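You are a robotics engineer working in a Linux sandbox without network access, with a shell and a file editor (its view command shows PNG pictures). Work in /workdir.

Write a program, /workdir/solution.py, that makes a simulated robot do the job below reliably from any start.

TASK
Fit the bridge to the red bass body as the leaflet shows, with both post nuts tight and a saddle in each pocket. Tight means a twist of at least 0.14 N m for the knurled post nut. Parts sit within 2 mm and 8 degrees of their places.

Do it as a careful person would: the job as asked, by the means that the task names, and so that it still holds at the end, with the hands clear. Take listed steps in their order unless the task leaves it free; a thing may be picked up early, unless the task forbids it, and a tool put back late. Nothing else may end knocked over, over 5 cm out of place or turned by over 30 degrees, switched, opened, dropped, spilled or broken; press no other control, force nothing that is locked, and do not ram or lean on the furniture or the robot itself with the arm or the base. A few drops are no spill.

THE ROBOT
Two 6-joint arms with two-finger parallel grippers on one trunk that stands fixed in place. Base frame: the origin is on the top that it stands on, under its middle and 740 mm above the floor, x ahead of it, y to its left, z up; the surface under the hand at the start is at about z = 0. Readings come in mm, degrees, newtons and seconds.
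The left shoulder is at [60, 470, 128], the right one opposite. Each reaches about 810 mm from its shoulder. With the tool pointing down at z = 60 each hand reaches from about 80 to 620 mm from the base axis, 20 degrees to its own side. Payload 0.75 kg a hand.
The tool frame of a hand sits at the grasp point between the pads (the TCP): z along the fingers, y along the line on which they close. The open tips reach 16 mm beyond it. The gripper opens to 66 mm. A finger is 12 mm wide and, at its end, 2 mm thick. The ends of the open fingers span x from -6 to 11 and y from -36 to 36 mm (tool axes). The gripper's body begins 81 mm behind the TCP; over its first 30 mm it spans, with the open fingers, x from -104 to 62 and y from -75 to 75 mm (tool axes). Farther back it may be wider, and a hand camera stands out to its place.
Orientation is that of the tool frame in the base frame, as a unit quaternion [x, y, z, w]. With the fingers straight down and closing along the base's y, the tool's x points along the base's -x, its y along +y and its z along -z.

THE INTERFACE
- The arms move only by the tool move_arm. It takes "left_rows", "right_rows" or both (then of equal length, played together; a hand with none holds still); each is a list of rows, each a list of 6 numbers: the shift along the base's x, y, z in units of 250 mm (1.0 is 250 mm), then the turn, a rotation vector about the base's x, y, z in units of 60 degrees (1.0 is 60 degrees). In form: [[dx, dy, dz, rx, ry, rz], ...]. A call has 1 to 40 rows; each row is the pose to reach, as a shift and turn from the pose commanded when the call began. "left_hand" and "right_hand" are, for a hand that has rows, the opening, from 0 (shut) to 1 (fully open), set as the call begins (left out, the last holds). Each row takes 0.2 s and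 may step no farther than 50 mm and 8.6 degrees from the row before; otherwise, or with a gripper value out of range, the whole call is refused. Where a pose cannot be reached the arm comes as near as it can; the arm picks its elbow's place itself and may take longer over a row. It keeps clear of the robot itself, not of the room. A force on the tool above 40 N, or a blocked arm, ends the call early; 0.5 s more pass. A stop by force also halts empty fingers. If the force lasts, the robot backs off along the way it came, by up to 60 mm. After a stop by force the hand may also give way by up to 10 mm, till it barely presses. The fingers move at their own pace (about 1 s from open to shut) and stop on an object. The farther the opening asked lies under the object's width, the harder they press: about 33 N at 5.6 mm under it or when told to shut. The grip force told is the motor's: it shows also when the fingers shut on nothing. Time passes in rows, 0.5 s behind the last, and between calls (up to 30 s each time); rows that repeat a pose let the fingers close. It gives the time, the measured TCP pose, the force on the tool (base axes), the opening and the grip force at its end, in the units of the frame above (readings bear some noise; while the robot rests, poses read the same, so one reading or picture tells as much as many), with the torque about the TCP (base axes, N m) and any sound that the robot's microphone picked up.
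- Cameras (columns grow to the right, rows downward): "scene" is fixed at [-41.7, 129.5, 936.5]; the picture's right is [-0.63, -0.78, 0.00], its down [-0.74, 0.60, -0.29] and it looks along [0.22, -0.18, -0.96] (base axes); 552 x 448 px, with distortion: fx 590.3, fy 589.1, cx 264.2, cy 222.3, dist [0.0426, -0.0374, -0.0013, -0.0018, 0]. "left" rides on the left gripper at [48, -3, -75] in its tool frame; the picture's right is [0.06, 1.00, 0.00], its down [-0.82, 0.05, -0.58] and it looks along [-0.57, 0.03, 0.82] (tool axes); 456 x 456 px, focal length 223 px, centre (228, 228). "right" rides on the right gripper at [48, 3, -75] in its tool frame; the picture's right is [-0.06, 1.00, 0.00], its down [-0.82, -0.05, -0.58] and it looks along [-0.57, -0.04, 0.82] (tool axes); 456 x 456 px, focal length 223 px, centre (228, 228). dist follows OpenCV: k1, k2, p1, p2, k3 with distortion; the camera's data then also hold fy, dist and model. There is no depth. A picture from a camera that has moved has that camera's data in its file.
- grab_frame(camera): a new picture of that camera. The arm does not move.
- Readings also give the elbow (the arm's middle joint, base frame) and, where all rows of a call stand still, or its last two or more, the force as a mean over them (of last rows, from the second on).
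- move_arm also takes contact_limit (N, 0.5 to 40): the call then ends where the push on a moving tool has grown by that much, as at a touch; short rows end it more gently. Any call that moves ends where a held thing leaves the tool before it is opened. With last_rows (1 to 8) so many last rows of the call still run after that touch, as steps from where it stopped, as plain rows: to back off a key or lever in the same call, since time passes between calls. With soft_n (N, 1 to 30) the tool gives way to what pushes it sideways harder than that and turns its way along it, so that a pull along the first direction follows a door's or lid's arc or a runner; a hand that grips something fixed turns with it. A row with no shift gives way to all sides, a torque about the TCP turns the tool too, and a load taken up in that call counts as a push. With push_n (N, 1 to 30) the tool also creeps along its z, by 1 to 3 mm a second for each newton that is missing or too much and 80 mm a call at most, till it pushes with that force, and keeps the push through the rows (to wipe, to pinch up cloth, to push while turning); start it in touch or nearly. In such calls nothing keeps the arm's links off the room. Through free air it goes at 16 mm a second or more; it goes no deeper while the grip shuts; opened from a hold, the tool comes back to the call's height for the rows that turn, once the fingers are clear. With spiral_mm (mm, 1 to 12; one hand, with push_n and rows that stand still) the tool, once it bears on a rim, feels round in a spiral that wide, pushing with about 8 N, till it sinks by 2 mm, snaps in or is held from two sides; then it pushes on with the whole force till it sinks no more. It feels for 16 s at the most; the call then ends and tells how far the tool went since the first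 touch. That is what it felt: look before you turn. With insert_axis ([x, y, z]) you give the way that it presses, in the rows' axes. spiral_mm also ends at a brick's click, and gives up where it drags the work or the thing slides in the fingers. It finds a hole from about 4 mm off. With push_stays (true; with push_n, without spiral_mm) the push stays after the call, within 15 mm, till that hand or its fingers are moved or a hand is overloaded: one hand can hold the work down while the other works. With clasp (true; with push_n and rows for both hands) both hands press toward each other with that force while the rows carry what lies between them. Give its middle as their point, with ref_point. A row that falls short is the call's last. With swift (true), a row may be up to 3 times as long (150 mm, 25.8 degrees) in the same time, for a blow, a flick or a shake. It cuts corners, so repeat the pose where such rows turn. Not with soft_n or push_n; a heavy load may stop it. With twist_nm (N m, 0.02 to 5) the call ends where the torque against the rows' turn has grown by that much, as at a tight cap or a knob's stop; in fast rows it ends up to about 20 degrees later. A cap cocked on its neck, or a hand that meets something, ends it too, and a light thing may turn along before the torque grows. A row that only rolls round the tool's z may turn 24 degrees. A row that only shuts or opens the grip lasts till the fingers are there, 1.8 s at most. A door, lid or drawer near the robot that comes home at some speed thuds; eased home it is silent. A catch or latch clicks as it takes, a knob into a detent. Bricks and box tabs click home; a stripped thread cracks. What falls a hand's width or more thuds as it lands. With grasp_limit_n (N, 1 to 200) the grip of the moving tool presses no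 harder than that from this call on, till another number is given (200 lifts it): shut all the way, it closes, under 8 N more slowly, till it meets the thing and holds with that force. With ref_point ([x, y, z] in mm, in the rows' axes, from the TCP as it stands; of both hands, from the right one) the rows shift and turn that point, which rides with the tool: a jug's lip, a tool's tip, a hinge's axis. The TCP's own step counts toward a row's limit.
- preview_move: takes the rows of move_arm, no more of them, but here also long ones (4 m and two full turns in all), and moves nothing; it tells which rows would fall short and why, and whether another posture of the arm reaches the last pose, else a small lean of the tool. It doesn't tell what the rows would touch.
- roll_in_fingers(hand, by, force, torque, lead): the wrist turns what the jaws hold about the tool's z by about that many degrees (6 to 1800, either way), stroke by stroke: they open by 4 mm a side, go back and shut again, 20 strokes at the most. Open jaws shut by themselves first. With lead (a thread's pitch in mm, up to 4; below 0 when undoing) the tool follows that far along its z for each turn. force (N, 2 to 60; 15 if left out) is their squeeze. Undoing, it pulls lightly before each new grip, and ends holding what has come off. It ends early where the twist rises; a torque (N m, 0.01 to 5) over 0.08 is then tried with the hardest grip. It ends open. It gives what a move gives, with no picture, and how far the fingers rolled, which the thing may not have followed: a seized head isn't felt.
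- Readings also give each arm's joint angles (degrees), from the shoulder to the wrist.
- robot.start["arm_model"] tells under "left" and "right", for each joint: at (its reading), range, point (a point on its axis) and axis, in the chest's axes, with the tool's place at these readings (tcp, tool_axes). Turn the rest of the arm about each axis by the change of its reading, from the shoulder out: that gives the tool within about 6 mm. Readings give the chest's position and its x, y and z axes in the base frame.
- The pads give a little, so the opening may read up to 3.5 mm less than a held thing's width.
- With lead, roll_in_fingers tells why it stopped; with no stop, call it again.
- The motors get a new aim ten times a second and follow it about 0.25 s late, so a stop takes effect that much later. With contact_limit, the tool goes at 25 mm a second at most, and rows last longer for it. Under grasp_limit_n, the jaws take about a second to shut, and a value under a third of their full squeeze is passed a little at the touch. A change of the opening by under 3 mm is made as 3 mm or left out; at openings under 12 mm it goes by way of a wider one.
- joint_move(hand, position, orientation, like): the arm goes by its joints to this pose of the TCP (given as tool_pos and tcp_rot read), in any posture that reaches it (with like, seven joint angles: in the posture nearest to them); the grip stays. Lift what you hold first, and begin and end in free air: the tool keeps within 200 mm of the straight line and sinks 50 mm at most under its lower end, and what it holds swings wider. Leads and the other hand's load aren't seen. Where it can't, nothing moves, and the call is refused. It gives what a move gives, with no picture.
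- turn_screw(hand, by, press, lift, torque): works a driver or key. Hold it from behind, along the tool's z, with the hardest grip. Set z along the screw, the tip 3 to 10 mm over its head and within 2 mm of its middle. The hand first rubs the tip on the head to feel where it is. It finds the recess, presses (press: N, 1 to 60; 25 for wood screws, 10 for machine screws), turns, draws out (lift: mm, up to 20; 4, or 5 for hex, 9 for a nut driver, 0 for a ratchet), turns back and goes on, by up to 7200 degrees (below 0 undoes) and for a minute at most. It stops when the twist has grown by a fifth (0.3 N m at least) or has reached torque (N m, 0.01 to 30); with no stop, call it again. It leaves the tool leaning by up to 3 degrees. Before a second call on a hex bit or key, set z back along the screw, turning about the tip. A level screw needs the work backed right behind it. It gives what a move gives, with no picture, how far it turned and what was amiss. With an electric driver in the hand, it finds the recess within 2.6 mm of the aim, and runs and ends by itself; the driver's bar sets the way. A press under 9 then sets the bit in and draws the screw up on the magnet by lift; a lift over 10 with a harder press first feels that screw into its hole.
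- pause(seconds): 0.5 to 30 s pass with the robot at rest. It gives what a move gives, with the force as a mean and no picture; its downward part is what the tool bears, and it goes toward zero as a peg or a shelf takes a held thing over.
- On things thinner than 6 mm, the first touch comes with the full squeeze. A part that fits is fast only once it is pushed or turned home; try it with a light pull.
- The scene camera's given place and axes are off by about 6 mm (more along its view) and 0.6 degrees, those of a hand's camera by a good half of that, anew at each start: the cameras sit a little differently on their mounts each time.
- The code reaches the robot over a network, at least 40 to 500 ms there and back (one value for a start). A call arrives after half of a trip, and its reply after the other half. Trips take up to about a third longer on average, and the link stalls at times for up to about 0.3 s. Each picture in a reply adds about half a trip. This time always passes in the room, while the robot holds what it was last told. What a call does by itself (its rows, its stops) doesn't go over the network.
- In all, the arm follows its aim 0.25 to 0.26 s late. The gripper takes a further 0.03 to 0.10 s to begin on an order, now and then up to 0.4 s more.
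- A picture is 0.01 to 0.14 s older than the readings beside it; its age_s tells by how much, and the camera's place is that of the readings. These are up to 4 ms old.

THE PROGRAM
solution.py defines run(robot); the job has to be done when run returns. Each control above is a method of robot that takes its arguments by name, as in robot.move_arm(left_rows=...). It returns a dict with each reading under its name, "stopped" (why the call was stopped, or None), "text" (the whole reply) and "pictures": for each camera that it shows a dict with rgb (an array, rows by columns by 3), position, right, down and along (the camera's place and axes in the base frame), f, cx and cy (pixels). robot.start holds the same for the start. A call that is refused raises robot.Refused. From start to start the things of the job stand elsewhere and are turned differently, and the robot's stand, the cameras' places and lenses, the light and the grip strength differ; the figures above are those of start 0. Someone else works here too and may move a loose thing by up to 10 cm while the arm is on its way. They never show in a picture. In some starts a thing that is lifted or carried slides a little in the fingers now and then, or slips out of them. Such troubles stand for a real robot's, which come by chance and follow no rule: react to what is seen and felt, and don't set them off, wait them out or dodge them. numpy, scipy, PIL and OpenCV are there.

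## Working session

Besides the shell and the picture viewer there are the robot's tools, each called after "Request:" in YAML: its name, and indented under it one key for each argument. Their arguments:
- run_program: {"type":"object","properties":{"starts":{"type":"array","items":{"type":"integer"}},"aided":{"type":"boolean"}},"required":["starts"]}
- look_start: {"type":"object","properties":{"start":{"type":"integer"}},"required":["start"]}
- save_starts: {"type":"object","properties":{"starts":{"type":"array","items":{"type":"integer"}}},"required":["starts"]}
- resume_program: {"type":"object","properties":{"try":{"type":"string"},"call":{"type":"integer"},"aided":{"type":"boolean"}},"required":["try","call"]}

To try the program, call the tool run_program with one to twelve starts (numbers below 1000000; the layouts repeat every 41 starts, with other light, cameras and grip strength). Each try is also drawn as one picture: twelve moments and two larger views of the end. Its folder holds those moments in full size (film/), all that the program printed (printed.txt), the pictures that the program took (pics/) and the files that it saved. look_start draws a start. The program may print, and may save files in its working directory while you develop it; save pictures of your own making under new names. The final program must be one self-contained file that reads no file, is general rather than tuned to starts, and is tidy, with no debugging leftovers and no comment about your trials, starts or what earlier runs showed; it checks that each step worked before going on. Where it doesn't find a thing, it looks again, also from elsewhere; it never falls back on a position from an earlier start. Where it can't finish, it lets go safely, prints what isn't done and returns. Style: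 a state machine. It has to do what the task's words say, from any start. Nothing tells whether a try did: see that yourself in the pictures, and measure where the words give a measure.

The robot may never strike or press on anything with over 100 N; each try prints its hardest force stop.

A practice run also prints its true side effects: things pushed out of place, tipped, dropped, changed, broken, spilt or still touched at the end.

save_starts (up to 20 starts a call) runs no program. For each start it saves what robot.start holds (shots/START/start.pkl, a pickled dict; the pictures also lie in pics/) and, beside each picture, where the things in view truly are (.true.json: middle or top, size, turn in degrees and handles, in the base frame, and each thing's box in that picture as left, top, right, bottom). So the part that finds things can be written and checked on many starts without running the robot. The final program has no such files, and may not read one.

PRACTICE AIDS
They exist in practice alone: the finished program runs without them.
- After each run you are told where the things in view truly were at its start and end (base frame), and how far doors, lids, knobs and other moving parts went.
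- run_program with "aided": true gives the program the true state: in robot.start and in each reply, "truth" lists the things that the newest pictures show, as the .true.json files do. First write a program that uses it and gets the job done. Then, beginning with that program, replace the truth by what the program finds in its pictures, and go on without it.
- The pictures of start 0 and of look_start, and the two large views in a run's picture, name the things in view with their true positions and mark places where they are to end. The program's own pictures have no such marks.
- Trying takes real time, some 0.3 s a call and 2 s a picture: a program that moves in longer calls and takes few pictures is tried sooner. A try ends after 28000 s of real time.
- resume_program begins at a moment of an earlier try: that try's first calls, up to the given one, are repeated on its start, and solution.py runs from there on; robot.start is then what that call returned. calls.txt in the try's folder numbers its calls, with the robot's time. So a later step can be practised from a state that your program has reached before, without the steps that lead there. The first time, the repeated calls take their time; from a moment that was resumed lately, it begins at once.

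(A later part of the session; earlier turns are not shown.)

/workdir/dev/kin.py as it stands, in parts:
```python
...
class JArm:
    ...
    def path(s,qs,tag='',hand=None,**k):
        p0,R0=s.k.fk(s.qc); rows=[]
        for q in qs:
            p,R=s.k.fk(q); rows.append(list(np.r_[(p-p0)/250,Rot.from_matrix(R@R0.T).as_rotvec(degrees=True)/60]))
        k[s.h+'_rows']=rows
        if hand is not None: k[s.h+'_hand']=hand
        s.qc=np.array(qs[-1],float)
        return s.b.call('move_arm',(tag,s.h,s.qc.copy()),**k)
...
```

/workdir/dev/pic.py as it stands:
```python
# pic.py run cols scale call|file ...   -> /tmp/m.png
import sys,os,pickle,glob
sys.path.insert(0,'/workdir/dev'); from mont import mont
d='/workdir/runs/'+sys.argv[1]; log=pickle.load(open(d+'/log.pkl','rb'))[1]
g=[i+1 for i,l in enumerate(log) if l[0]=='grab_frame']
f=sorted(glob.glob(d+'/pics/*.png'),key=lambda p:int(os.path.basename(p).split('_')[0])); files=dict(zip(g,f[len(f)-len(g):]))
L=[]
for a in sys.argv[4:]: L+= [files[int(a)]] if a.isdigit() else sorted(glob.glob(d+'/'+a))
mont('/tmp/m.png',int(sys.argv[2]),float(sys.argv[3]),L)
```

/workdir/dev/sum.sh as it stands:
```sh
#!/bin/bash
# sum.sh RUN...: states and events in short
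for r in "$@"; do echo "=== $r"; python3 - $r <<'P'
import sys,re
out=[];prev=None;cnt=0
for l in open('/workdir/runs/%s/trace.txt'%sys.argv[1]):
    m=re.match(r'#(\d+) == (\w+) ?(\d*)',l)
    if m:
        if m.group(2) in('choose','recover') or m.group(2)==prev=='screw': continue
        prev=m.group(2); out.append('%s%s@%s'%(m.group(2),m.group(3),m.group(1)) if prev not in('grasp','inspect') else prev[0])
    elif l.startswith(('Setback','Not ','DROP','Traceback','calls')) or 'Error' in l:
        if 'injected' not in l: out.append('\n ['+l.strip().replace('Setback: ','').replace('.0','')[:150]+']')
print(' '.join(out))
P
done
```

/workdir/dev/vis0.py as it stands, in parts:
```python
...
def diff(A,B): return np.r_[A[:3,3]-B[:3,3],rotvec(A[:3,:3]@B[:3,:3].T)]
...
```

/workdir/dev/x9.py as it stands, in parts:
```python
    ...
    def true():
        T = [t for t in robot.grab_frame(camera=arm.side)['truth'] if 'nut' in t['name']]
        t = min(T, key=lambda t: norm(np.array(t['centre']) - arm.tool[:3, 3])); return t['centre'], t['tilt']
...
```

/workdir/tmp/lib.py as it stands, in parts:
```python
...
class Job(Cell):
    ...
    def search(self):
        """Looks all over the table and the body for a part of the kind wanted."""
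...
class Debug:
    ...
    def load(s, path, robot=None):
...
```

Request:
run_program:
  starts: [7,10,17,21,28,34]
  aided: true

```text
start 7: the program ran to its end; ended at 1962 s after 604 calls; force stops 0; side effects: none; picture: runs/040_start7/film.png
truly, at the start (base frame, mm): bridge bar middle [412.0, 3.0, 5.0], turned -85.0 degrees; brass saddle middle [456.0, 77.0, 8.0], turned 131.0 degrees; brass saddle middle [221.0, -23.0, 8.0], turned 37.0 degrees; brass saddle middle [205.0, 32.0, 8.0], turned -37.0 degrees; brass saddle middle [557.0, 143.0, 8.0], turned 89.0 degrees; knurled post nut middle [87.0, -6.0, 5.0], turned 36.0 degrees; knurled post nut middle [303.0, -6.0, 5.0], turned -82.0 degrees; pole piece middle [301.0, 159.0, 19.0], turned 90.0 degrees; pole piece middle [301.0, 193.0, 19.0], turned 90.0 degrees; pole piece middle [265.0, 159.0, 19.0], turned 90.0 degrees; pole piece middle [265.0, 193.0, 19.0], turned 90.0 degrees; pole piece middle [301.0, 227.0, 19.0], turned 90.0 degrees; pole piece middle [265.0, 227.0, 19.0], turned 90.0 degrees; wound coil middle [368.0, 210.0, 6.0], turned -88.0 degrees; pole piece middle [301.0, 261.0, 19.0], turned 90.0 degrees; pole piece middle [265.0, 261.0, 19.0], turned 90.0 degrees
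truly, at the end (base frame, mm): bridge bar middle [377.0, -140.0, 52.0], turned -89.0 degrees; brass saddle middle [387.0, -140.0, 60.0], turned 91.0 degrees; brass saddle middle [406.0, -142.0, 60.0], turned 91.0 degrees; brass saddle middle [348.0, -138.0, 60.0], turned -89.0 degrees; brass saddle middle [368.0, -139.0, 60.0], turned 91.0 degrees; knurled post nut middle [327.0, -141.0, 62.0], turned -141.0 degrees; knurled post nut middle [427.0, -139.0, 62.0], turned -19.0 degrees; pole piece middle [301.0, 261.0, 19.0], turned 90.0 degrees; pole piece middle [265.0, 261.0, 19.0], turned 90.0 degrees; red bass body middle [379.0, -275.0, 32.0], turned -89.0 degrees; pole piece middle [301.0, 227.0, 19.0], turned 90.0 degrees; pole piece middle [265.0, 227.0, 19.0], turned 90.0 degrees; pole piece middle [301.0, 193.0, 19.0], turned 90.0 degrees; wound coil middle [368.0, 210.0, 6.0], turned -88.0 degrees; pole piece middle [265.0, 193.0, 19.0], turned 90.0 degrees; wound coil middle [428.0, 210.0, 6.0], turned -93.0 degrees
Setback: the nut is not as it was
Setback: injected drop of the saddle
Setback: injected drop of the saddle
calls 604 real s 1410 cpu 61

start 10: the program ran to its end; ended at 2503 s after 727 calls; force stops 1, the hardest at 43 N; side effects: none; picture: runs/040_start10/film.png
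truly, at the start (base frame, mm): bridge bar middle [488.0, -13.0, 5.0], turned 75.0 degrees; brass saddle middle [365.0, -151.0, 8.0], turned 11.0 degrees; brass saddle middle [124.0, -194.0, 8.0], turned -13.0 degrees; brass saddle middle [319.0, -173.0, 8.0], turned 39.0 degrees; brass saddle middle [230.0, -84.0, 8.0], turned -168.0 degrees; knurled post nut middle [95.0, -136.0, 5.0], turned 151.0 degrees; knurled post nut middle [408.0, -165.0, 5.0], turned -170.0 degrees; red bass body middle [333.0, -424.0, 32.0], turned -90.0 degrees; alnico bar middle [308.0, 435.0, 18.0], turned -90.0 degrees; brass base plate middle [233.0, 435.0, 26.0], turned -90.0 degrees; bridge leaflet middle [592.0, -280.0, 133.0], turned -90.0 degrees; pickup leaflet middle [592.0, 250.0, 133.0], turned -90.0 degrees
truly, at the end (base frame, mm): bridge bar middle [317.0, -301.0, 52.0], turned 93.0 degrees; brass saddle middle [346.0, -302.0, 60.0], turned 93.0 degrees; brass saddle middle [307.0, -301.0, 60.0], turned -87.0 degrees; brass saddle middle [327.0, -301.0, 60.0], turned -87.0 degrees; brass saddle middle [289.0, -300.0, 60.0], turned 93.0 degrees; knurled post nut middle [268.0, -303.0, 62.0], turned -98.0 degrees; knurled post nut middle [367.0, -298.0, 62.0], turned -78.0 degrees; red bass body middle [325.0, -435.0, 32.0], turned -87.0 degrees; alnico bar middle [308.0, 435.0, 18.0], turned -90.0 degrees; brass base plate middle [233.0, 435.0, 26.0], turned -90.0 degrees; bridge leaflet middle [592.0, -280.0, 133.0], turned -90.0 degrees; pickup leaflet middle [592.0, 250.0, 133.0], turned -90.0 degrees; pole piece middle [251.0, 111.0, 19.0], turned 90.0 degrees; pole piece middle [215.0, 111.0, 19.0], turned 90.0 degrees; pole piece middle [251.0, 77.0, 19.0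], turned 90.0 degrees; pole piece middle [215.0, 77.0, 19.0], turned 90.0 degrees
Setback: injected drop of the bar
Setback: injected drop of the nut
Setback: injected drop of the saddle
calls 727 real s 2072 cpu 85

start 17: the program ran to its end; ended at 2756 s after 854 calls; force stops 5, the hardest at 46 N; side effects: none; picture: runs/040_start17/film.png
truly, at the start (base frame, mm): bridge bar middle [547.0, -23.0, 5.0], turned 78.0 degrees; brass saddle middle [150.0, -238.0, 8.0], turned 88.0 degrees; brass saddle middle [101.0, -130.0, 8.0], turned -69.0 degrees; brass saddle middle [353.0, -131.0, 8.0], turned -121.0 degrees; brass saddle middle [213.0, -56.0, 8.0], turned -116.0 degrees; knurled post nut middle [105.0, -269.0, 5.0], turned 173.0 degrees; knurled post nut middle [423.0, -128.0, 5.0], turned -46.0 degrees; red bass body middle [333.0, -424.0, 32.0], turned -90.0 degrees; alnico bar middle [308.0, 435.0, 18.0], turned -90.0 degrees; bridge leaflet middle [592.0, -280.0, 133.0], turned -90.0 degrees; pickup leaflet middle [592.0, 250.0, 133.0], turned -90.0 degrees
truly, at the end (base frame, mm): bridge bar middle [319.0, -295.0, 52.0], turned 93.0 degrees; brass saddle middle [309.0, -295.0, 60.0], turned 92.0 degrees; brass saddle middle [329.0, -295.0, 60.0], turned -87.0 degrees; brass saddle middle [348.0, -296.0, 60.0], turned -87.0 degrees; brass saddle middle [290.0, -293.0, 60.0], turned -88.0 degrees; knurled post nut middle [269.0, -297.0, 62.0], turned 81.0 degrees; knurled post nut middle [369.0, -293.0, 62.0], turned 113.0 degrees; red bass body middle [325.0, -429.0, 32.0], turned -87.0 degrees; bridge leaflet middle [592.0, -280.0, 133.0], turned -90.0 degrees; pickup leaflet middle [592.0, 250.0, 133.0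], turned -90.0 degrees; pole piece middle [251.0, 111.0, 19.0], turned 90.0 degrees; pole piece middle [215.0, 111.0, 19.0], turned 90.0 degrees; pole piece middle [251.0, 77.0, 19.0], turned 90.0 degrees; pole piece middle [215.0, 77.0, 19.0], turned 90.0 degrees; wound coil middle [318.0, 60.0, 6.0], turned -88.0 degrees; wound coil middle [378.0, 60.0, 6.0], turned -93.0 degrees
Setback: injected drop of the nut
Setback: the nut is upside down
Setback: a pose is out of reach
calls 854 real s 2338 cpu 87

start 21: the program ran to its end; ended at 1480 s after 445 calls; force stops 0; side effects: none; picture: runs/040_start21/film.png
truly, at the start (base frame, mm): bridge bar middle [448.0, -112.0, 5.0], turned -95.0 degrees; brass saddle middle [231.0, -12.0, 8.0], turned 132.0 degrees; brass saddle middle [269.0, -116.0, 8.0], turned -121.0 degrees; brass saddle middle [370.0, -44.0, 8.0], turned 20.0 degrees; brass saddle middle [286.0, -74.0, 8.0], turned 125.0 degrees; knurled post nut middle [528.0, 10.0, 5.0], turned 85.0 degrees; knurled post nut middle [351.0, -88.0, 5.0], turned -105.0 degrees; pole piece middle [301.0, 59.0, 19.0], turned 90.0 degrees; pole piece middle [265.0, 59.0, 19.0], turned 90.0 degrees; pole piece middle [301.0, 93.0, 19.0], turned 90.0 degrees; pole piece middle [265.0, 93.0, 19.0], turned 90.0 degrees; pole piece middle [301.0, 127.0, 19.0], turned 90.0 degrees; pole piece middle [265.0, 127.0, 19.0], turned 90.0 degrees; wound coil middle [368.0, 110.0, 6.0], turned -88.0 degrees; pole piece middle [301.0, 161.0, 19.0], turned 90.0 degrees; pole piece middle [265.0, 161.0, 19.0], turned 90.0 degrees
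truly, at the end (base frame, mm): bridge bar middle [375.0, -242.0, 52.0], turned -88.0 degrees; brass saddle middle [384.0, -243.0, 60.0], turned 91.0 degrees; brass saddle middle [346.0, -240.0, 60.0], turned -88.0 degrees; brass saddle middle [403.0, -244.0, 60.0], turned 92.0 degrees; brass saddle middle [365.0, -242.0, 60.0], turned 92.0 degrees; knurled post nut middle [325.0, -243.0, 62.0], turned -94.0 degrees; knurled post nut middle [425.0, -240.0, 62.0], turned 60.0 degrees; red bass body middle [378.0, -376.0, 32.0], turned -88.0 degrees; pole piece middle [301.0, 161.0, 19.0], turned 90.0 degrees; pole piece middle [301.0, 127.0, 19.0], turned 90.0 degrees; pickup leaflet middle [642.0, 300.0, 133.0], turned -90.0 degrees; pole piece middle [265.0, 127.0, 19.0], turned 90.0 degrees; bridge leaflet middle [650.0, -269.0, 133.0], turned -91.0 degrees; wound coil middle [368.0, 110.0, 6.0], turned -88.0 degrees; pole piece middle [301.0, 93.0, 19.0], turned 90.0 degrees; pole piece middle [265.0, 93.0, 19.0], turned 90.0 degrees
Setback: injected drop of the saddle
calls 445 real s 1033 cpu 36

start 28: the program ran to its end; ended at 2962 s after 925 calls; force stops 2, the hardest at 40 N; side effects: none; picture: runs/040_start28/film.png
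truly, at the start (base frame, mm): bridge bar middle [343.0, 199.0, 5.0], turned -83.0 degrees; brass saddle middle [229.0, 206.0, 8.0], turned -106.0 degrees; brass saddle middle [435.0, 198.0, 8.0], turned 16.0 degrees; brass saddle middle [457.0, 278.0, 8.0], turned 93.0 degrees; brass saddle middle [272.0, 127.0, 8.0], turned 40.0 degrees; knurled post nut middle [486.0, 228.0, 5.0], turned 31.0 degrees; pole piece middle [301.0, 343.0, 19.0], turned 90.0 degrees; pole piece middle [301.0, 309.0, 19.0], turned 90.0 degrees; pole piece middle [301.0, 377.0, 19.0], turned 90.0 degrees; wound coil middle [368.0, 360.0, 6.0], turned -88.0 degrees; pole piece middle [265.0, 343.0, 19.0], turned 90.0 degrees; pole piece middle [265.0, 309.0, 19.0], turned 90.0 degrees; wound coil middle [428.0, 360.0, 6.0], turned -93.0 degrees; pole piece middle [301.0, 411.0, 19.0], turned 90.0 degrees; pole piece middle [265.0, 377.0, 19.0], turned 90.0 degrees; red bass body middle [383.0, -124.0, 32.0], turned -90.0 degrees
truly, at the end (base frame, mm): bridge bar middle [379.0, 13.0, 52.0], turned 91.0 degrees; brass saddle middle [388.0, 12.0, 60.0], turned -89.0 degrees; brass saddle middle [407.0, 10.0, 60.0], turned -89.0 degrees; brass saddle middle [350.0, 16.0, 60.0], turned -89.0 degrees; brass saddle middle [369.0, 14.0, 60.0], turned 91.0 degrees; knurled post nut middle [329.0, 12.0, 62.0], turned 95.0 degrees; knurled post nut middle [429.0, 13.0, 62.0], turned -175.0 degrees; pole piece middle [301.0, 377.0, 19.0], turned 90.0 degrees; pole piece middle [301.0, 411.0, 19.0], turned 90.0 degrees; pole piece middle [301.0, 343.0, 19.0], turned 90.0 degrees; pole piece middle [265.0, 377.0, 19.0], turned 90.0 degrees; pole piece middle [265.0, 411.0, 19.0], turned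 90.0 degrees; pole piece middle [265.0, 343.0, 19.0], turned 90.0 degrees; pole piece middle [301.0, 309.0, 19.0], turned 90.0 degrees; wound coil middle [368.0, 360.0, 6.0], turned -88.0 degrees; pole piece middle [265.0, 309.0, 19.0], turned 90.0 degrees
Setback: the bar is not as it was
Setback: the left arm: stopped in row 9 (left hand): the for
Setback: the fingers do not get round the nut
calls 925 real s 2288 cpu 52

start 34: the program ran to its end; ended at 2213 s after 684 calls; force stops 0; side effects: none; picture: runs/040_start34/film.png
truly, at the start (base frame, mm): bridge bar middle [403.0, -39.0, 5.0], turned -108.0 degrees; brass saddle middle [519.0, -48.0, 8.0], turned 20.0 degrees; brass saddle middle [185.0, -235.0, 8.0], turned -2.0 degrees; brass saddle middle [113.0, -63.0, 8.0], turned -165.0 degrees; brass saddle middle [345.0, 38.0, 8.0], turned 112.0 degrees; knurled post nut middle [589.0, 45.0, 5.0], turned 147.0 degrees; knurled post nut middle [80.0, -155.0, 5.0], turned -139.0 degrees; alnico bar middle [358.0, 485.0, 18.0], turned -90.0 degrees; red bass body middle [383.0, -374.0, 32.0], turned -90.0 degrees; brass base plate middle [283.0, 485.0, 26.0], turned -90.0 degrees; pickup leaflet middle [642.0, 300.0, 133.0], turned -90.0 degrees; bridge leaflet middle [642.0, -230.0, 133.0], turned -90.0 degrees; pole piece middle [301.0, 161.0, 19.0], turned 90.0 degrees; pole piece middle [265.0, 161.0, 19.0], turned 90.0 degrees
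truly, at the end (base frame, mm): bridge bar middle [376.0, -240.0, 52.0], turned -89.0 degrees; brass saddle middle [348.0, -238.0, 60.0], turned -89.0 degrees; brass saddle middle [367.0, -239.0, 60.0], turned -89.0 degrees; brass saddle middle [405.0, -243.0, 60.0], turned -89.0 degrees; brass saddle middle [386.0, -241.0, 60.0], turned 92.0 degrees; knurled post nut middle [327.0, -242.0, 62.0], turned -43.0 degrees; knurled post nut middle [427.0, -239.0, 62.0], turned -25.0 degrees; red bass body middle [379.0, -375.0, 32.0], turned -89.0 degrees; brass base plate middle [283.0, 485.0, 26.0], turned -90.0 degrees; alnico bar middle [358.0, 485.0, 18.0], turned -90.0 degrees; pole piece middle [301.0, 161.0, 19.0], turned 90.0 degrees; pole piece middle [265.0, 161.0, 19.0], turned 90.0 degrees; pole piece middle [301.0, 127.0, 19.0], turned 90.0 degrees; pickup leaflet middle [642.0, 300.0, 133.0], turned -90.0 degrees; bridge leaflet middle [642.0, -230.0, 133.0], turned -90.0 degrees; wound coil middle [368.0, 110.0, 6.0], turned -88.0 degrees
Setback: injected drop of the nut
Setback: injected drop of the nut
Setback: injected drop of the nut
calls 684 real s 1502 cpu 66
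```

```bash
cd /workdir; dev/sum.sh $(ls runs | grep '^040') | sed 's/ \[(\[.*$/]/' | cut -c1-330
```

```text
=== 040_start10
survey@0 approach0@30 g set_down0@44 approach0@50 g fit_bar0@61 
 [DROP bar from [ 336.84 -293.82   80.24]]
 [DROP nut from [ 3866 -292.57   83.35]]
 [DROP saddle from [ 352.5  -276.74   71.15]]
 [DROP saddle from [ 334.27 -272.51   88.49]]
 [the fingers do not get round the saddle] examine4@444 approach4@451 g 
 [the saddle is not as it was] examine4@457 approach4@464 
 [the saddle does not stay put] examine4@478 approach4@484 g 
 [the right arm: stopped in row 5 (right hand): the force on the tool passed its limit at 43 N (the readings are from after the stop); the commanded pos] examine4@501 approach4@509 g 
 [the saddle is not as it was] examine4@540 approach4@547 g set_down4@557 examine4@563 approach4@570 g fit_saddle4@580 i approach5@590 g set_down5@601 approach5@607 g fit_saddle5@616 i search6@628 examine6@674 approach6@681 g set_down6@690 examine6@696 approach6@703 g fit_saddle6@713 i review@724 finish6@726 
 [calls 727 real s 2072 cpu 85]
=== 040_start17
survey@0 approach0@30 g set_down0@42 approach0@50 g fit_bar0@61 i approach1@75 g start_nut1@85 screw1@98 tighten1@140 tighten1@178 tighten1@212 tighten1@249 approach2@286 g start_nut2@296 
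 [DROP nut from [ 281.98 -286.36  153.42]]
 [the nut is upside down] set_down2@334 examine2@340 approach2@347 g set_down2@356 examine2@363 approach2@370 g set_down2@380 
 [a pose is out of reach] set_down2@385 examine2@391 approach2@398 g start_nut2@407 
 [DROP nut from [ 272.46 -249.73   89.85]]
 [DROP nut from [ 274.31 -256.83   78.55]]
 [the saddle is not as it was] retrace3@553 approach3@555 g fit_saddle3@566 i approach4@577 g fit_saddle4@590 i approach5@601 g fit_saddle5@610 
 [DROP saddle from [ 291.85 -273.56   91.15]]
 [the fingers do not get round the saddle] examine5@643 approach5@650 g 
 [the fingers do not get round the saddle] examine5@667 approach5@674 g 
 [the saddle is not as it was] examine5@695 approach5@701 g 
 [the right arm: stopped in row 5 (right hand): the force on the tool passed its limit at 44 N (the readings are from after the stop); the commanded pos] examine5@708 approach5@715 g 
 [the right arm: stopped in row 5 (right hand): the force on the tool passed its limit at 40 N (the readings are from after the stop); the commanded pos] examine5@729 approach5@736 g 
 [the right arm: stopped in row 5 (right hand): the force on the tool passed its limit at 40 N (the readings are from after the stop); the commanded pos] examine5@747 approach5@755 g 
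 [the right arm: stopped in row 5 (right hand): the force on the tool passed its limit at 40 N (the readings are from after the stop); the commanded pos] examine5@770 approach5@776 g 
 [the right arm: stopped in row 5 (right hand): the force on the tool passed its limit at 46 N (the readings are from after the stop); the commanded pos] examine5@783 approach5@789 g set_down5@804 approach5@810 g fit_saddle5@819 i approach6@829 g fit_saddle6@841 i review@851 finish6@853 
 [calls 854 real s 2338 cpu 87]
=== 040_start21
survey@0 approach0@30 g fit_bar0@43 i approach1@56 g start_nut1@67 screw1@80 tighten1@130 approach2@161 g set_down2@172 approach2@178 g start_nut2@189 screw2@203 tighten2@247 approach3@275 g fit_saddle3@287 i approach4@297 g fit_saddle4@309 i approach5@319 g fit_saddle5@330 
 [DROP saddle from [ 364.9  -238.92   74.49]]
 [calls 445 real s 1033 cpu 36]
=== 040_start28
survey@0 approach0@37 
 [the bar is not as it was] retrace0@42 examine0@46 approach0@53 g fit_bar0@62 i approach1@76 g start_nut1@86 
 [the left arm: stopped in row 9 (left hand): the force on the tool passed its limit at 40 N (the readings are from after the stop); the commanded pose ] set_down1@97 approach1@103 g start_nut1@113 screw1@124 tighten1@142 
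 [the fingers do not get round the nut] screw1@155 
 [the fingers do not get round the nut] tighten1@186 screw1@228 tighten1@252 tighten1@289 tighten1@327 
 [the nut is off its post] examine1@342 screw1@348 tighten1@362 
 [the fingers do not get round the nut] screw1@375 tighten1@389 tighten1@428 approach2@465 g set_down2@478 approach2@484 g start_nut2@494 
 [DROP nut from [2627  14.2   81.6 ]]
 [DROP nut from [296.45  11.11  86.93]]
 [DROP saddle from [446.21 280.49  81.98]]
 [DROP saddle from [3283  49.92  73.53]]
 [calls 925 real s 2288 cpu 52]
=== 040_start34
survey@0 approach0@32 g fit_bar0@44 i approach1@57 g set_down1@66 approach1@72 g start_nut1@81 
 [DROP nut from [ 390.59 -207.68   79.79]]
 [DROP nut from [ 402.94 -220.37   82.56]]
 [DROP nut from [ 415.   -225.41   79.52]]
 [DROP nut from [ 421.41 -216.79   75.4 ]]
 [DROP nut from [ 331.92 -234.8    80.62]]
 [DROP nut from [ 327.55 -240.36   827]]
 [the nut is upside down] set_down2@382 examine2@388 approach2@395 g set_down2@405 examine2@413 approach2@420 g set_down2@434 examine2@440 approach2@447 g start_nut2@457 screw2@472 tighten2@516 approach3@544 
 [the saddle is not as it was] retrace3@548 approach3@550 g fit_saddle3@561 i approach4@572 g fit_saddle4@588 i approach5@599 g set_down5@610 approach5@617 g fit_saddle5@627 i approach6@640 g set_down6@652 approach6@658 g fit_saddle6@670 i review@681 finish6@683 
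 [calls 684 real s 1502 cpu 66]
=== 040_start7
survey@0 approach0@38 g set_down0@49 approach0@55 g fit_bar0@64 i approach1@79 
 [the nut is not as it was] retrace1@83 approach1@89 g start_nut1@99 screw1@114 tighten1@157 approach2@185 g set_down2@194 approach2@202 g start_nut2@211 screw2@228 tighten2@272 approach3@302 g fit_saddle3@315 i approach4@327 g fit_saddle4@338 
 [DROP saddle from [326.73 -62.2   56.71]]
 [DROP saddle from [350.31 -22.38  41.29]]
 [DROP saddle from [ 366.82 -115.56   62.99]]
 [DROP saddle from [ 3647 -138.25   70.22]]
 [the saddle does not go into its pocket] set_down5@567 examine5@573 approach6@580 g fit_saddle6@589 i review@599 finish6@603 
 [calls 604 real s 1410 cpu 61]
```

```bash
cd /workdir && grep -h -o '"name": "bridge leaflet"[^}]*' shots/21/pics/*.true.json | head -2 | cut -c1-200; python3 - <<'E'
import json,glob
for f in glob.glob('/workdir/shots/21/**/*.true.json',recursive=True):
    d=json.load(open(f)); d=d if isinstance(d,list) else d.get('things',d)
    for t in d:
        if 'leaflet' in t['name']: print(t['name'],t.get('centre'),t.get('yaw'))
E
sed -n '/^#86 == start_nut/,/^#190/p' runs/040_start28/trace.txt | grep -v 'in hand\|measure\|plan\|== \(choose\|recover\)' | cut -c1-190 | head -90
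```

```text
#86 == start_nut 1
#89 site 116 0.95 [ 0.79 -0.94  0.42  0.    0.29 -0.37]
#89 part from place [   0.11    0.78   29.05    1.51   -2.8  -151.98] ('TRUE', [434.0, 10.0, 92.0], -121.0, 5)
#91   land [ 1.34 -0.41 -7.43  0.12  0.47 -0.12] [-3.4  3.  -3.8]
#92   land [-0.71  0.31  5.44 -0.35 -0.59 -0.16] [-1.5  2.2  1.5]
#93   land [ 0.68  0.32 -2.38 -0.01  0.26  0.25] [-3.9  5.4 -2.6]
#94   land [ 0.12  0.06 -4.21 -0.    0.26  0.09] [-4.3  5.2 -3.1]
#97 == set_down 1
#97 spot 1.5 [420. 140. 180.]
#103 == approach 1
#105 == grasp 1
#108   land [ 0.98  0.2   0.37  0.2   0.15 -0.06] [ 1.4 -1.5 -0.7]
#109   land [-0.43  0.71  0.71 -0.22 -0.1   0.18] [ 0.  -0.9 -0.6]
#110 grasp off [-0.5   0.78  0.73 -0.22 -0.1   0.18]
#113 == start_nut 1
#115 site 120 0.96 [-1.92  1.3  -1.14  0.16  0.36  0.26]
#115 part from place [   0.95   -0.9    34.95    1.4    -4.2  -152.21] ('TRUE', [433.0, 10.0, 98.0], -125.0, 5)
#117   land [-0.74  0.29  1.32 -0.16 -0.09 -0.09] [ 5.5 -7.8  2. ]
#118 site 103 0.95 [ 0.66 -0.02  0.26  0.    0.24 -0.02]
#118 part from place [  -0.47    0.6    11.54   -0.15    0.12 -152.26] ('TRUE', [432.0, 11.0, 75.0], -165.0, 1)
#119 pressed [0. 0. 4.] [-1.26  1.12  4.5 ] [ 8.5 -9.3  8.1]
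#121 off seat [-1.15  1.29  4.67] ('TRUE', [431.0, 12.0, 67.0], -168.0, 0)
#123 pulled [-0.78  0.38  0.91  0.55  0.53  0.03] 16.7
#124 == screw 1
#127 site 129 0.91 [-1.22  0.5   0.24  0.02  0.42  0.12]
#128   land [-0.75  0.33  0.81 -0.   -0.06 -0.01] [ 2.2 -2.1  0.5]
#128 centre [-0.75  0.33  0.81 -0.   -0.06 -0.01] ('TRUE', [431.0, 13.0, 67.0], -143.0, 0)
   #130 move_arm {'twist_nm': 0.1} stopped: None | 
#131 == screw 1
#134 site 103 0.86 [-0.7   0.25 -0.61  0.11  0.28  0.12]
#135   land [ 0.23  0.42 -2.02 -0.07  0.05 -0.09] [ 11.7 -14.8   5.3]
#136   land [-0.27 -0.21  3.99  0.05 -0.42  0.18] [-7.6 10.1 -2.3]
#137   land [-0.62 -0.02  4.73 -0.08 -0.21 -0.05] [ 0.4 -1.5  1.9]
#138   land [ 0.5   0.12 -1.9  -0.02  0.15  0.17] [-5.1  7.  -2.4]
#139   land [ 0.37 -0.28 -0.94 -0.03 -0.11  0.07] [ 6.1 -8.2  2.9]
#139 centre [ 0.37 -0.28 -0.94 -0.03 -0.11  0.07] ('TRUE', [431.0, 13.0, 66.0], -113.0, 0)
#142 == tighten 1
#145 site 120 0.84 [ 0.06  0.27  1.19 -0.03  0.05  0.44]
#146   land [-0.71 -0.95 -6.53  0.69 -0.43  0.58] [-4.2  5.2 -3.2]
#147   land [ 0.61  1.54  4.58 -0.48  0.46  0.59] [ 5.5 -6.3  2.4]
#148   land [-1.84 -1.15 -8.06  0.46 -0.45  0.1 ] [-2.6  2.5 -3.4]
#149   land [ 0.94  0.68  8.83 -0.37  0.33  0.16] [-9.5 12.9 -1.3]
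#150   land [ 0.04 -1.17 -7.08  0.45 -0.22  0.11] [  8.2 -11.6   0.3]
#151   land [-1.24  0.02 -4.34  0.1  -0.23 -0.01] [ 4.5 -6.3 -1.2]
#152   land [ 0.56 -1.23 -4.04  0.1  -0.12  0.22] [ 13.7 -16.7   0.7]
#153   land [ 0.37  1.28  8.87 -0.61  0.55 -0.2 ] [ 0.7 -0.5  1.1]
#153 centre [ 0.37  1.28  8.87 -0.61  0.55 -0.2 ] ('TRUE', [431.0, 13.0, 65.0], 158.0, 0)
Setback: the fingers do not get round the nut
#155 == screw 1
#158 site 142 0.95 [ 0.77 -0.36 -0.51 -0.22 -0.17 -0.01]
#159   land [-1.57  0.11  5.77  0.46 -0.   -0.19] [ 5.4 -6.4  2.5]
#160   land [0.78 1.08 1.97 0.11 0.33 0.19] [-6.9  9.  -2.4]
#161   land [-0.04 -0.8   2.12  0.1   0.07 -0.23] [-2.4  3.2 -0.8]
#162   land [ 0.06 -0.58 -3.04  0.26  0.36  0.11] [ 4.5 -6.2  0.7]
#163   land [-0.62  0.19 -1.08  0.15  0.16  0.12] [-1.2  1.1 -2. ]
#163 centre [-0.62  0.19 -1.08  0.15  0.16  0.12] ('TRUE', [431.0, 13.0, 65.0], 158.0, 0)
   #165 move_arm {'twist_nm': 0.1} stopped: None | 
#166 == screw 1
#169 site 95 0.96 [ 1.04 -0.55  0.82 -0.23 -0.28 -0.12]
#170   land [ -9.96 -22.84  -0.44   0.59  -1.21   1.2 ] [-8.  15.7  0.2]
#171   land [ -7.69 -22.35   0.86   0.81  -0.66   1.36] [ 8.4 -0.5  8.4]
#171 centre [ -7.69 -22.35   0.86   0.81  -0.66   1.36] ('TRUE', [434.0, 8.0, 64.0], 172.0, 0)
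Setback: the fingers do not get round the nut
#173 == screw 1
#176 site 133 0.95 [ 1.01 -2.86 -0.86  0.21  0.56 -0.96]
#177   land [-2.17 -5.53 -2.61  0.02 -2.4  -0.14] [ 3.  -4.1  0.8]
#178   land [-0.86 -4.48  1.98  0.05 -1.47 -0.44] [-8.3 10.8 -2. ]
#179   land [-0.2  -3.24 -0.38  0.03 -0.81 -0.17] [-8.9 11.  -2.8]
#180   land [-0.39 -1.94  0.75  0.06 -0.55 -0.15] [ 4.5 -6.2  1.6]
#181   land [-0.94 -1.    3.43 -0.11 -0.59  0.13] [-8.9 10.4 -0.6]
#182   land [ 0.81 -0.08 -2.4  -0.    0.02 -0.14] [-0.1 -0.2  0.6]
#183   land [ 1.06 -0.82 -1.88  0.05  0.12 -0.08] [ 5.8 -7.7  2.7]
#183 centre [ 1.06 -0.82 -1.88  0.05  0.12 -0.08] ('TRUE', [434.0, 8.0, 65.0], -162.0, 0)
#186 == tighten 1
#189 site 119 0.8 [ 1.53 -2.86  2.15  0.74  0.02  1.1 ]
#190   land [ -0.45  -1.03 -12.4    2.83  -1.87   0.42] [ 12.7 -14.6  -0.5]
```

```bash
cd /workdir && python3 - <<'E'
import pickle, numpy as np
np.set_printoptions(precision=1, suppress=True, linewidth=200)
st,log,looks=pickle.load(open('runs/040_start28/log.pkl','rb'))
print([ (r) for r in st['arm_model']['left']['range']])
for n in list(range(90,96))+list(range(143,154))+list(range(164,173)):
    name,k,o=log[n-1]
    if name!='move_arm': continue
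    prev=[l[2]['clock'] for l in log[:n-1] if 'clock' in l[2]][-1]
    R=np.array(k['left_rows'])*[250,250,250,60,60,60]
    print(n,len(R),'dt/row %.3f'%((o['clock']-prev-0.5)/len(R)), o['left_tool_pos'], o['left_joint angles'], 'amp',np.abs(np.diff(R,axis=0)).max(0) if len(R)>1 else '', [l[:150] for l in o['text'].split('\n') if 'short' in l or 'reach' in l or 'slow' in l])
E
```

```text
[[-175.0, 175.0], [-104.0, 70.0], [0.0, 0.0], [2.0, 178.0], [-175.0, 175.0], [-105.0, 126.0], [-175.0, 175.0]]
90 28 dt/row 0.232 [429.5, 3.4, 98.4] [51.0, 52.7, 0.0, 30.7, 1.8, 90.1, 167.8] amp [16.2  1.  38.   3.6  5.   0.5] []
91 28 dt/row 0.214 [428.8, 4.1, 80.7] [51.1, 53.5, 0.0, 32.6, 1.6, 88.7, 167.9] amp [16.5  0.9 37.9  3.6  4.9  0.5] []
92 27 dt/row 0.211 [429.9, 3.3, 93.8] [51.1, 52.6, 0.0, 31.8, 1.4, 89.2, 167.9] amp [16.4  0.7 38.   3.6  5.   0.5] []
93 27 dt/row 0.211 [429.6, 4.1, 85.8] [51.1, 53.4, 0.0, 31.7, 1.6, 89.2, 168.1] amp [16.4  0.8 37.9  3.6  5.   0.5] []
94 27 dt/row 0.215 [429.7, 3.4, 84.0] [51.1, 53.5, 0.0, 31.9, 1.7, 88.9, 168.0] amp [16.4  0.7 38.   3.6  5.   0.5] []
95 27 dt/row 0.074 [428.5, 4.9, 81.6] [51.0, 53.6, 0.0, 32.0, 1.7, 89.3, 168.0] amp [16.3  0.6 38.   3.6  5.   0.5] []
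143 2 dt/row 0.350 [426.3, 7.1, 84.6] [51.0, 53.8, 0.0, 31.2, 1.8, 90.9, 74.5] amp [0.1 0.1 4.  0.1 0.1 0. ] []
144 4 dt/row 0.275 [426.7, 6.7, 76.2] [51.0, 54.1, 0.0, 32.2, 1.8, 89.8, 50.9] amp [ 0.   0.   0.   0.4  1.2 11.9] []
146 27 dt/row 0.230 [427.5, 7.7, 70.2] [51.0, 55.0, 0.0, 31.5, 1.4, 90.3, 51.5] amp [16.8  1.3 37.4  3.7  4.9  0.5] []
147 27 dt/row 0.211 [428.7, 5.5, 81.6] [51.1, 54.1, 0.0, 31.2, 1.4, 90.1, 51.5] amp [16.7  1.1 37.5  3.6  4.9  0.5] []
148 27 dt/row 0.215 [426.4, 7.8, 68.7] [51.1, 54.6, 0.0, 32.7, 1.5, 89.6, 51.0] amp [16.8  1.2 37.4  3.6  4.9  0.5] []
149 27 dt/row 0.211 [428.9, 6.5, 85.8] [51.0, 54.1, 0.0, 30.3, 1.5, 91.1, 51.0] amp [16.6  1.  37.5  3.6  4.9  0.5] []
150 27 dt/row 0.211 [428.3, 7.9, 69.7] [51.0, 54.5, 0.0, 32.6, 1.4, 89.4, 50.9] amp [16.8  1.2 37.4  3.6  4.9  0.5] []
151 27 dt/row 0.211 [427.0, 6.7, 72.5] [51.1, 54.4, 0.0, 32.3, 1.5, 89.6, 51.0] amp [16.7  1.1 37.5  3.6  4.9  0.5] []
152 27 dt/row 0.211 [428.8, 8.0, 72.8] [50.9, 54.3, 0.0, 32.4, 1.5, 89.5, 51.0] amp [16.6  1.  37.5  3.6  4.9  0.5] []
153 27 dt/row 0.215 [428.3, 5.9, 85.9] [51.1, 53.9, 0.0, 30.8, 1.5, 90.6, 50.7] amp [16.5  0.9 37.5  3.6  4.9  0.5] []
164 5 dt/row 0.300 [426.5, 6.2, 80.7] [51.2, 54.8, 0.0, 29.8, 1.5, 91.7, 167.7] amp [0. 0. 0. 0. 0. 0.] []
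165 36 dt/row 0.219 [426.5, 6.4, 79.6] [51.1, 54.6, 0.0, 30.6, 1.6, 91.1, -167.8] amp [  0.    0.    0.   14.5  32.6 348.3] []
166 5 dt/row 0.300 [426.1, 6.9, 76.3] [51.1, 54.7, 0.0, 31.0, 1.6, 90.9, -168.2] amp [0. 0. 0. 0. 0. 0.] []
167 2 dt/row 0.400 [425.4, 7.8, 75.2] [51.1, 54.3, 0.0, 31.9, 1.7, 90.5, -168.3] amp [0.1 0.2 4.  0.3 0.2 0. ] []
168 19 dt/row 0.111 [443.6, 27.4, 76.5] [48.8, 53.1, 0.0, 34.0, 0.9, 89.9, -18.9] amp [  0.1   0.1   0.   16.8  35.1 338. ] []
170 31 dt/row 0.229 [444.4, 24.2, 78.2] [49.1, 54.2, 0.0, 31.6, 0.5, 91.0, -17.3] amp [16.7  5.2 37.7  3.6  4.9  0.6] []
171 28 dt/row 0.211 [444.8, 22.0, 79.6] [49.2, 54.1, 0.0, 31.6, 0.5, 90.4, -17.1] amp [16.7  4.6 37.8  3.7  4.9  0.6] []
172 5 dt/row 0.260 [444.8, 22.0, 79.6] [49.2, 54.0, 0.0, 31.6, 0.5, 90.4, -17.1] amp [0. 0. 0. 0. 0. 0.] []
```

```bash
cd /workdir && cat > dev/landstat.py <<'E'
import pickle, numpy as np, re, glob, sys, os
np.set_printoptions(precision=1, suppress=True, linewidth=200)
for d in sorted(sum([glob.glob('/workdir/runs/'+p) for p in sys.argv[1:]],[])):
    if not os.path.exists(d+'/trace.txt'): continue
    st,log,looks=pickle.load(open(d+'/log.pkl','rb')); rows=[]
    txt=open(d+'/trace.txt').read()
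    first=int(re.search(r'#(\d+) ==',txt).group(1))
    for m in re.finditer(r'#(\d+)   land \[([^\]]*)\] \[([^\]]*)\]',txt):
        n=int(m.group(1))-first; v=np.array(m.group(2).split(),float); f=np.array(m.group(3).split(),float)
        name,k,o=log[n-1]; side='left' if 'left_rows' in k else 'right'
        if f[2]<6 and np.abs(v[:2]).max()<5: rows.append((side=='left',o[side+'_joint angles'][3],v[2],np.hypot(*v[:2])))
    rows=np.array(rows); out=[]
    for s in (0,1):
        for lo,hi in ((0,36),(36,48),(48,65),(65,90),(90,180)):
            r=rows[(rows[:,0]==s)&(rows[:,1]>=lo)&(rows[:,1]<hi)] if len(rows) else []
            if len(r)>2: out.append('%s%d:n%d z%.1f xy%.1f'%('RL'[s],hi,len(r),np.sqrt((r[:,2]**2).mean()),np.sqrt((r[:,3]**2).mean())))
    print(os.path.basename(d),' | '.join(out))
E
python3 dev/landstat.py '029*' '030*' '035*' '040*'; grep -h ' tight ' runs/040_start28/trace.txt runs/040_start17/trace.txt | sed 's/\[[^]]*\] //' | cut -c1-150
```

```text
029_start10 
029_start13 
029_start14 
029_start21 
029_start28 
029_start7 
035_start0 R48:n8 z2.2 xy1.0 | R65:n12 z1.9 xy0.9 | R90:n24 z0.7 xy0.8 | R180:n23 z1.0 xy0.9 | L90:n4 z1.0 xy0.6 | L180:n3 z0.9 xy0.8
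035_start13 R48:n3 z2.9 xy1.2 | R65:n7 z2.1 xy1.4 | R90:n9 z1.3 xy1.0 | R180:n73 z0.8 xy0.8 | L65:n3 z2.7 xy1.2
035_start2 R65:n11 z2.9 xy0.9 | R90:n18 z1.3 xy0.9 | R180:n36 z1.2 xy1.1 | L180:n3 z0.8 xy1.6
035_start4 R65:n19 z2.1 xy0.9 | R90:n28 z1.1 xy1.0 | R180:n22 z1.2 xy0.8 | L90:n3 z1.1 xy1.0 | L180:n6 z0.8 xy0.6
040_start10 R90:n5 z1.4 xy1.2 | R180:n78 z1.6 xy2.4 | L48:n6 z1.9 xy1.7
040_start17 R90:n3 z0.6 xy0.9 | R180:n68 z0.9 xy1.6
040_start21 R90:n11 z1.9 xy1.4 | R180:n47 z1.1 xy1.1
040_start28 L36:n83 z4.5 xy1.2 | L48:n15 z3.9 xy0.9 | L65:n31 z2.4 xy0.9 | L90:n11 z2.2 xy1.0 | L180:n24 z1.2 xy1.7
040_start34 R48:n7 z3.6 xy1.3 | R65:n14 z3.3 xy1.0 | R90:n4 z1.1 xy1.5 | R180:n53 z1.1 xy1.0
040_start7 R65:n13 z2.5 xy1.2 | R90:n30 z1.9 xy1.1 | R180:n16 z1.0 xy1.0 | L65:n4 z1.8 xy1.0
#228 tight 0.014 [0.07] 0.1 ('TRUE', [431.0, 10.0, 64.0], -168.0, 0)
#289 tight 0.01 [0.07 0.18] 0.0 ('TRUE', [431.0, 10.0, 62.0], -172.0, 0)
#327 tight 0.011 [0.07 0.18 0.15] 0.1 ('TRUE', [431.0, 10.0, 62.0], -173.0, 0)
#428 tight 0.0 [0.07 0.18 0.15 0.17] 0.1 ('TRUE', [431.0, 10.0, 62.0], -174.0, 0)
#464 tight 0.014 [0.07 0.18 0.15 0.17 0.14] 0.1 ('TRUE', [431.0, 10.0, 62.0], -175.0, 0)
#644 tight 0.026 [0.13] 0.2 ('TRUE', [329.0, 12.0, 62.0], 101.0, 0)
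#682 tight 0.03 [0.13 0.14] 0.1 ('TRUE', [329.0, 12.0, 62.0], 99.0, 0)
#715 tight 0.023 [0.13 0.14 0.17] 0.1 ('TRUE', [329.0, 12.0, 62.0], 98.0, 0)
#752 tight 0.022 [0.13 0.14 0.17 0.18] 0.1 ('TRUE', [329.0, 12.0, 62.0], 95.0, 0)
#178 tight 0.07 [0.14] 0.0 ('TRUE', [381.0, -288.0, 62.0], 116.0, 0)
#212 tight 0.056 [0.14 0.16] 0.1 ('TRUE', [381.0, -288.0, 62.0], 114.0, 0)
#249 tight 0.056 [0.14 0.16 0.16] 0.1 ('TRUE', [381.0, -288.0, 62.0], 112.0, 0)
#285 tight 0.053 [0.14 0.16 0.16 0.15] 0.1 ('TRUE', [381.0, -288.0, 62.0], 110.0, 0)
#548 tight 0.007 [0.26] 0.0 ('TRUE', [276.0, -291.0, 62.0], 79.0, 0)
```

```bash
cd /workdir && sed -n '/^#610 == fit_saddle/,/^#804/p' runs/040_start17/trace.txt | grep 'DROP\|plan\|judge\|grasp off\|Setback' | sed -E 's/(judge \[\([^)]*\), \([^)]*\)).*\] \[/\1 [/; s/stopped in row.*//' | cut -c1-170 | head -48; grep -m1 -A0 'site' <(sed -n '/^#590/,$p' runs/040_start17/trace.txt)
```

```text
DROP saddle from [ 291.85 -273.56   91.15] [([286.0, -265.0, 48.0], 0), ([335.0, -291.0, 60.0], 0), ([354.0, -292.0, 60.0], 0), ([213.0, -56.0, 8.0], 0)]
Setback: injected drop of the saddle
#626 judge [(0.84, 0, 0, 46), (0.83, 0, 0, 46) [ 285.62 -264.82   39.93   -0.62   -0.12   52.9 ] ('TRUE', [276.0, -291.0, 62.0], 79.0, 0)
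#626 plan saddle right 26.6 True [ 287.08 -262.77   61.03   -0.      0.     52.9 ]
#628 plan saddle right 27.2 True [ 286.91 -262.98   61.45    0.      0.     52.95]
#632 grasp off [ 4.43  1.32 12.14 -0.3   1.68 -0.15]
#635 grasp off [ 5.72  1.88 12.13 -0.5   1.85 -0.46]
#638 grasp off [ 5.04  1.98 12.25 -0.6   1.8   0.1 ]
#641 grasp off [ 5.07  1.61 11.91 -0.65  1.92 -0.34]
Setback: the fingers do not get round the saddle
#650 judge [(0.86, 0, 0, 46), (0.85, 0, 0, 46) [ 285.41 -264.63   39.88    0.37   -0.02   53.38] ('TRUE', [276.0, -291.0, 62.0], 79.0, 0)
#650 plan saddle right 31.4 True [ 286.92 -262.66   60.98   -0.      0.     53.38]
#652 plan saddle right 31.1 True [ 286.88 -262.71   61.19   -0.     -0.     53.43]
#656 grasp off [ 4.33  1.98 12.28 -0.55  1.95 -0.11]
#659 grasp off [ 4.92  1.73 12.35 -0.5   1.85 -0.14]
#662 grasp off [ 5.39  1.6  12.15 -0.5   1.85 -0.12]
#665 grasp off [ 5.45  1.81 12.24 -0.66  1.91 -0.36]
Setback: the fingers do not get round the saddle
#674 judge [(0.81, 0, 0, 46), (0.8, 0, 0, 46) [ 285.75 -264.49   39.14    0.12   -0.38   53.21] ('TRUE', [276.0, -291.0, 62.0], 79.0, 0)
#674 plan saddle right 36.4 True [ 287.21 -262.52   60.24    0.     -0.     53.21]
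#676 plan saddle right 38.4 True [ 286.95 -262.92   61.08    0.     -0.     53.19]
#680 grasp off [ 5.86  2.23 12.45 -0.61  1.79 -0.14]
#685 grasp off [ 5.34 -1.68  5.15 -0.06  1.27  0.64]
#689 grasp off [ 5.9   0.3   4.75 -0.18  0.97  0.46]
Setback: the saddle is not as it was
#701 judge [(0.79, 0, 0, 47), (0.78, 0, 0, 47) [ 281.06 -268.81   40.05    0.12    0.38   53.35] ('TRUE', [272.0, -295.0, 62.0], 80.0, 0)
#701 plan saddle right 56.0 False [ 279.62 -270.8    61.38   11.63  -23.16   52.48]
#703 plan saddle right 56.5 False [ 278.63 -272.94   61.74   15.3   -29.49   53.36]
Setback: the right arm: 
#715 judge [(0.85, 0, 0, 47), (0.85, 2, -1, 47) [ 281.22 -268.88   40.11   -0.42   -0.09   54.08] ('TRUE', [272.0, -295.0, 62.0], 80.0, 0)
#715 plan saddle right 58.3 False [ 280.71 -269.5    61.63    8.49  -16.64   53.62]
#717 plan saddle right 58.5 False [ 276.05 -276.33   58.9    27.26   14.09 -122.98]
#719 plan saddle right 61.5 False [ 281.36 -269.29   59.2     8.29  -16.7    52.33]
#721 plan saddle right 54.3 False [ 281.08 -268.89   60.98    8.52  -16.63   53.8 ]
#725 grasp off [ 8.02  0.8   5.52 -0.15  1.68  1.32]
Setback: the right arm: 
#736 judge [(0.87, 0, 0, 46), (0.87, 0, 0, 46) [ 281.08 -269.25   39.45   -0.6    -0.25   54.73] ('TRUE', [271.0, -296.0, 62.0], 80.0, 0)
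#736 plan saddle right 62.3 False [ 276.71 -275.29   58.82   19.65   10.17 -124.04]
#738 plan saddle right 68.2 False [ 276.31 -275.1    56.82   19.62   10.2  -123.85]
#743 grasp off [-9.3  -0.64  7.52  0.72 -1.66  0.31]
Setback: the right arm: 
#755 judge [(0.87, 0, 0, 46), (0.87, 0, 0, 46) [ 280.38 -269.5    39.47   -0.59   -0.52   53.79] ('TRUE', [271.0, -296.0, 62.0], 80.0, 0)
#755 plan saddle right 70.6 False [ 279.82 -270.12   61.      8.45  -16.65   53.33]
#757 plan saddle right 70.7 False [ 275.27 -276.96   58.65   27.3    14.05 -123.16]
#759 plan saddle right 70.4 False [ 279.81 -269.75   59.34    8.38  -16.67   52.94]
#761 plan saddle right 68.3 False [ 280.13 -269.97   61.14    8.6   -16.6    54.3 ]
#766 grasp off [ 7.59 -0.8   4.47 -0.02  1.74  1.28]
Setback: the right arm: 
#592 site 159 0.95 [-0.09 -0.53  0.08  0.33 -0.05  0.15]
```

```bash
cd /workdir && ls runs/040_start17/dbg | awk -F_ '$1>=625 && $1<=720' | tr '\n' ' '; python3 dev/pic.py 040_start17 4 0.8 $(python3 - <<'E'
import pickle
st,log,looks=pickle.load(open('/workdir/runs/040_start17/log.pkl','rb'))
print(*[i+1 for i,l in enumerate(log) if l[0]=='grab_frame' and 617<=i+1<=636][:8])
E
)
```

```text
628_saddle.png 630_saddle.png 632_saddle.png 635_saddle.png 638_saddle.png 641_saddle.png 652_saddle.png 654_saddle.png 656_saddle.png 659_saddle.png 662_saddle.png 665_saddle.png 676_saddle.png 678_saddle.png 680_saddle.png 685_saddle.png 689_saddle.png 693_saddle.png 703_saddle.png 705_saddle.png 717_saddle.png 719_saddle.png 
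```

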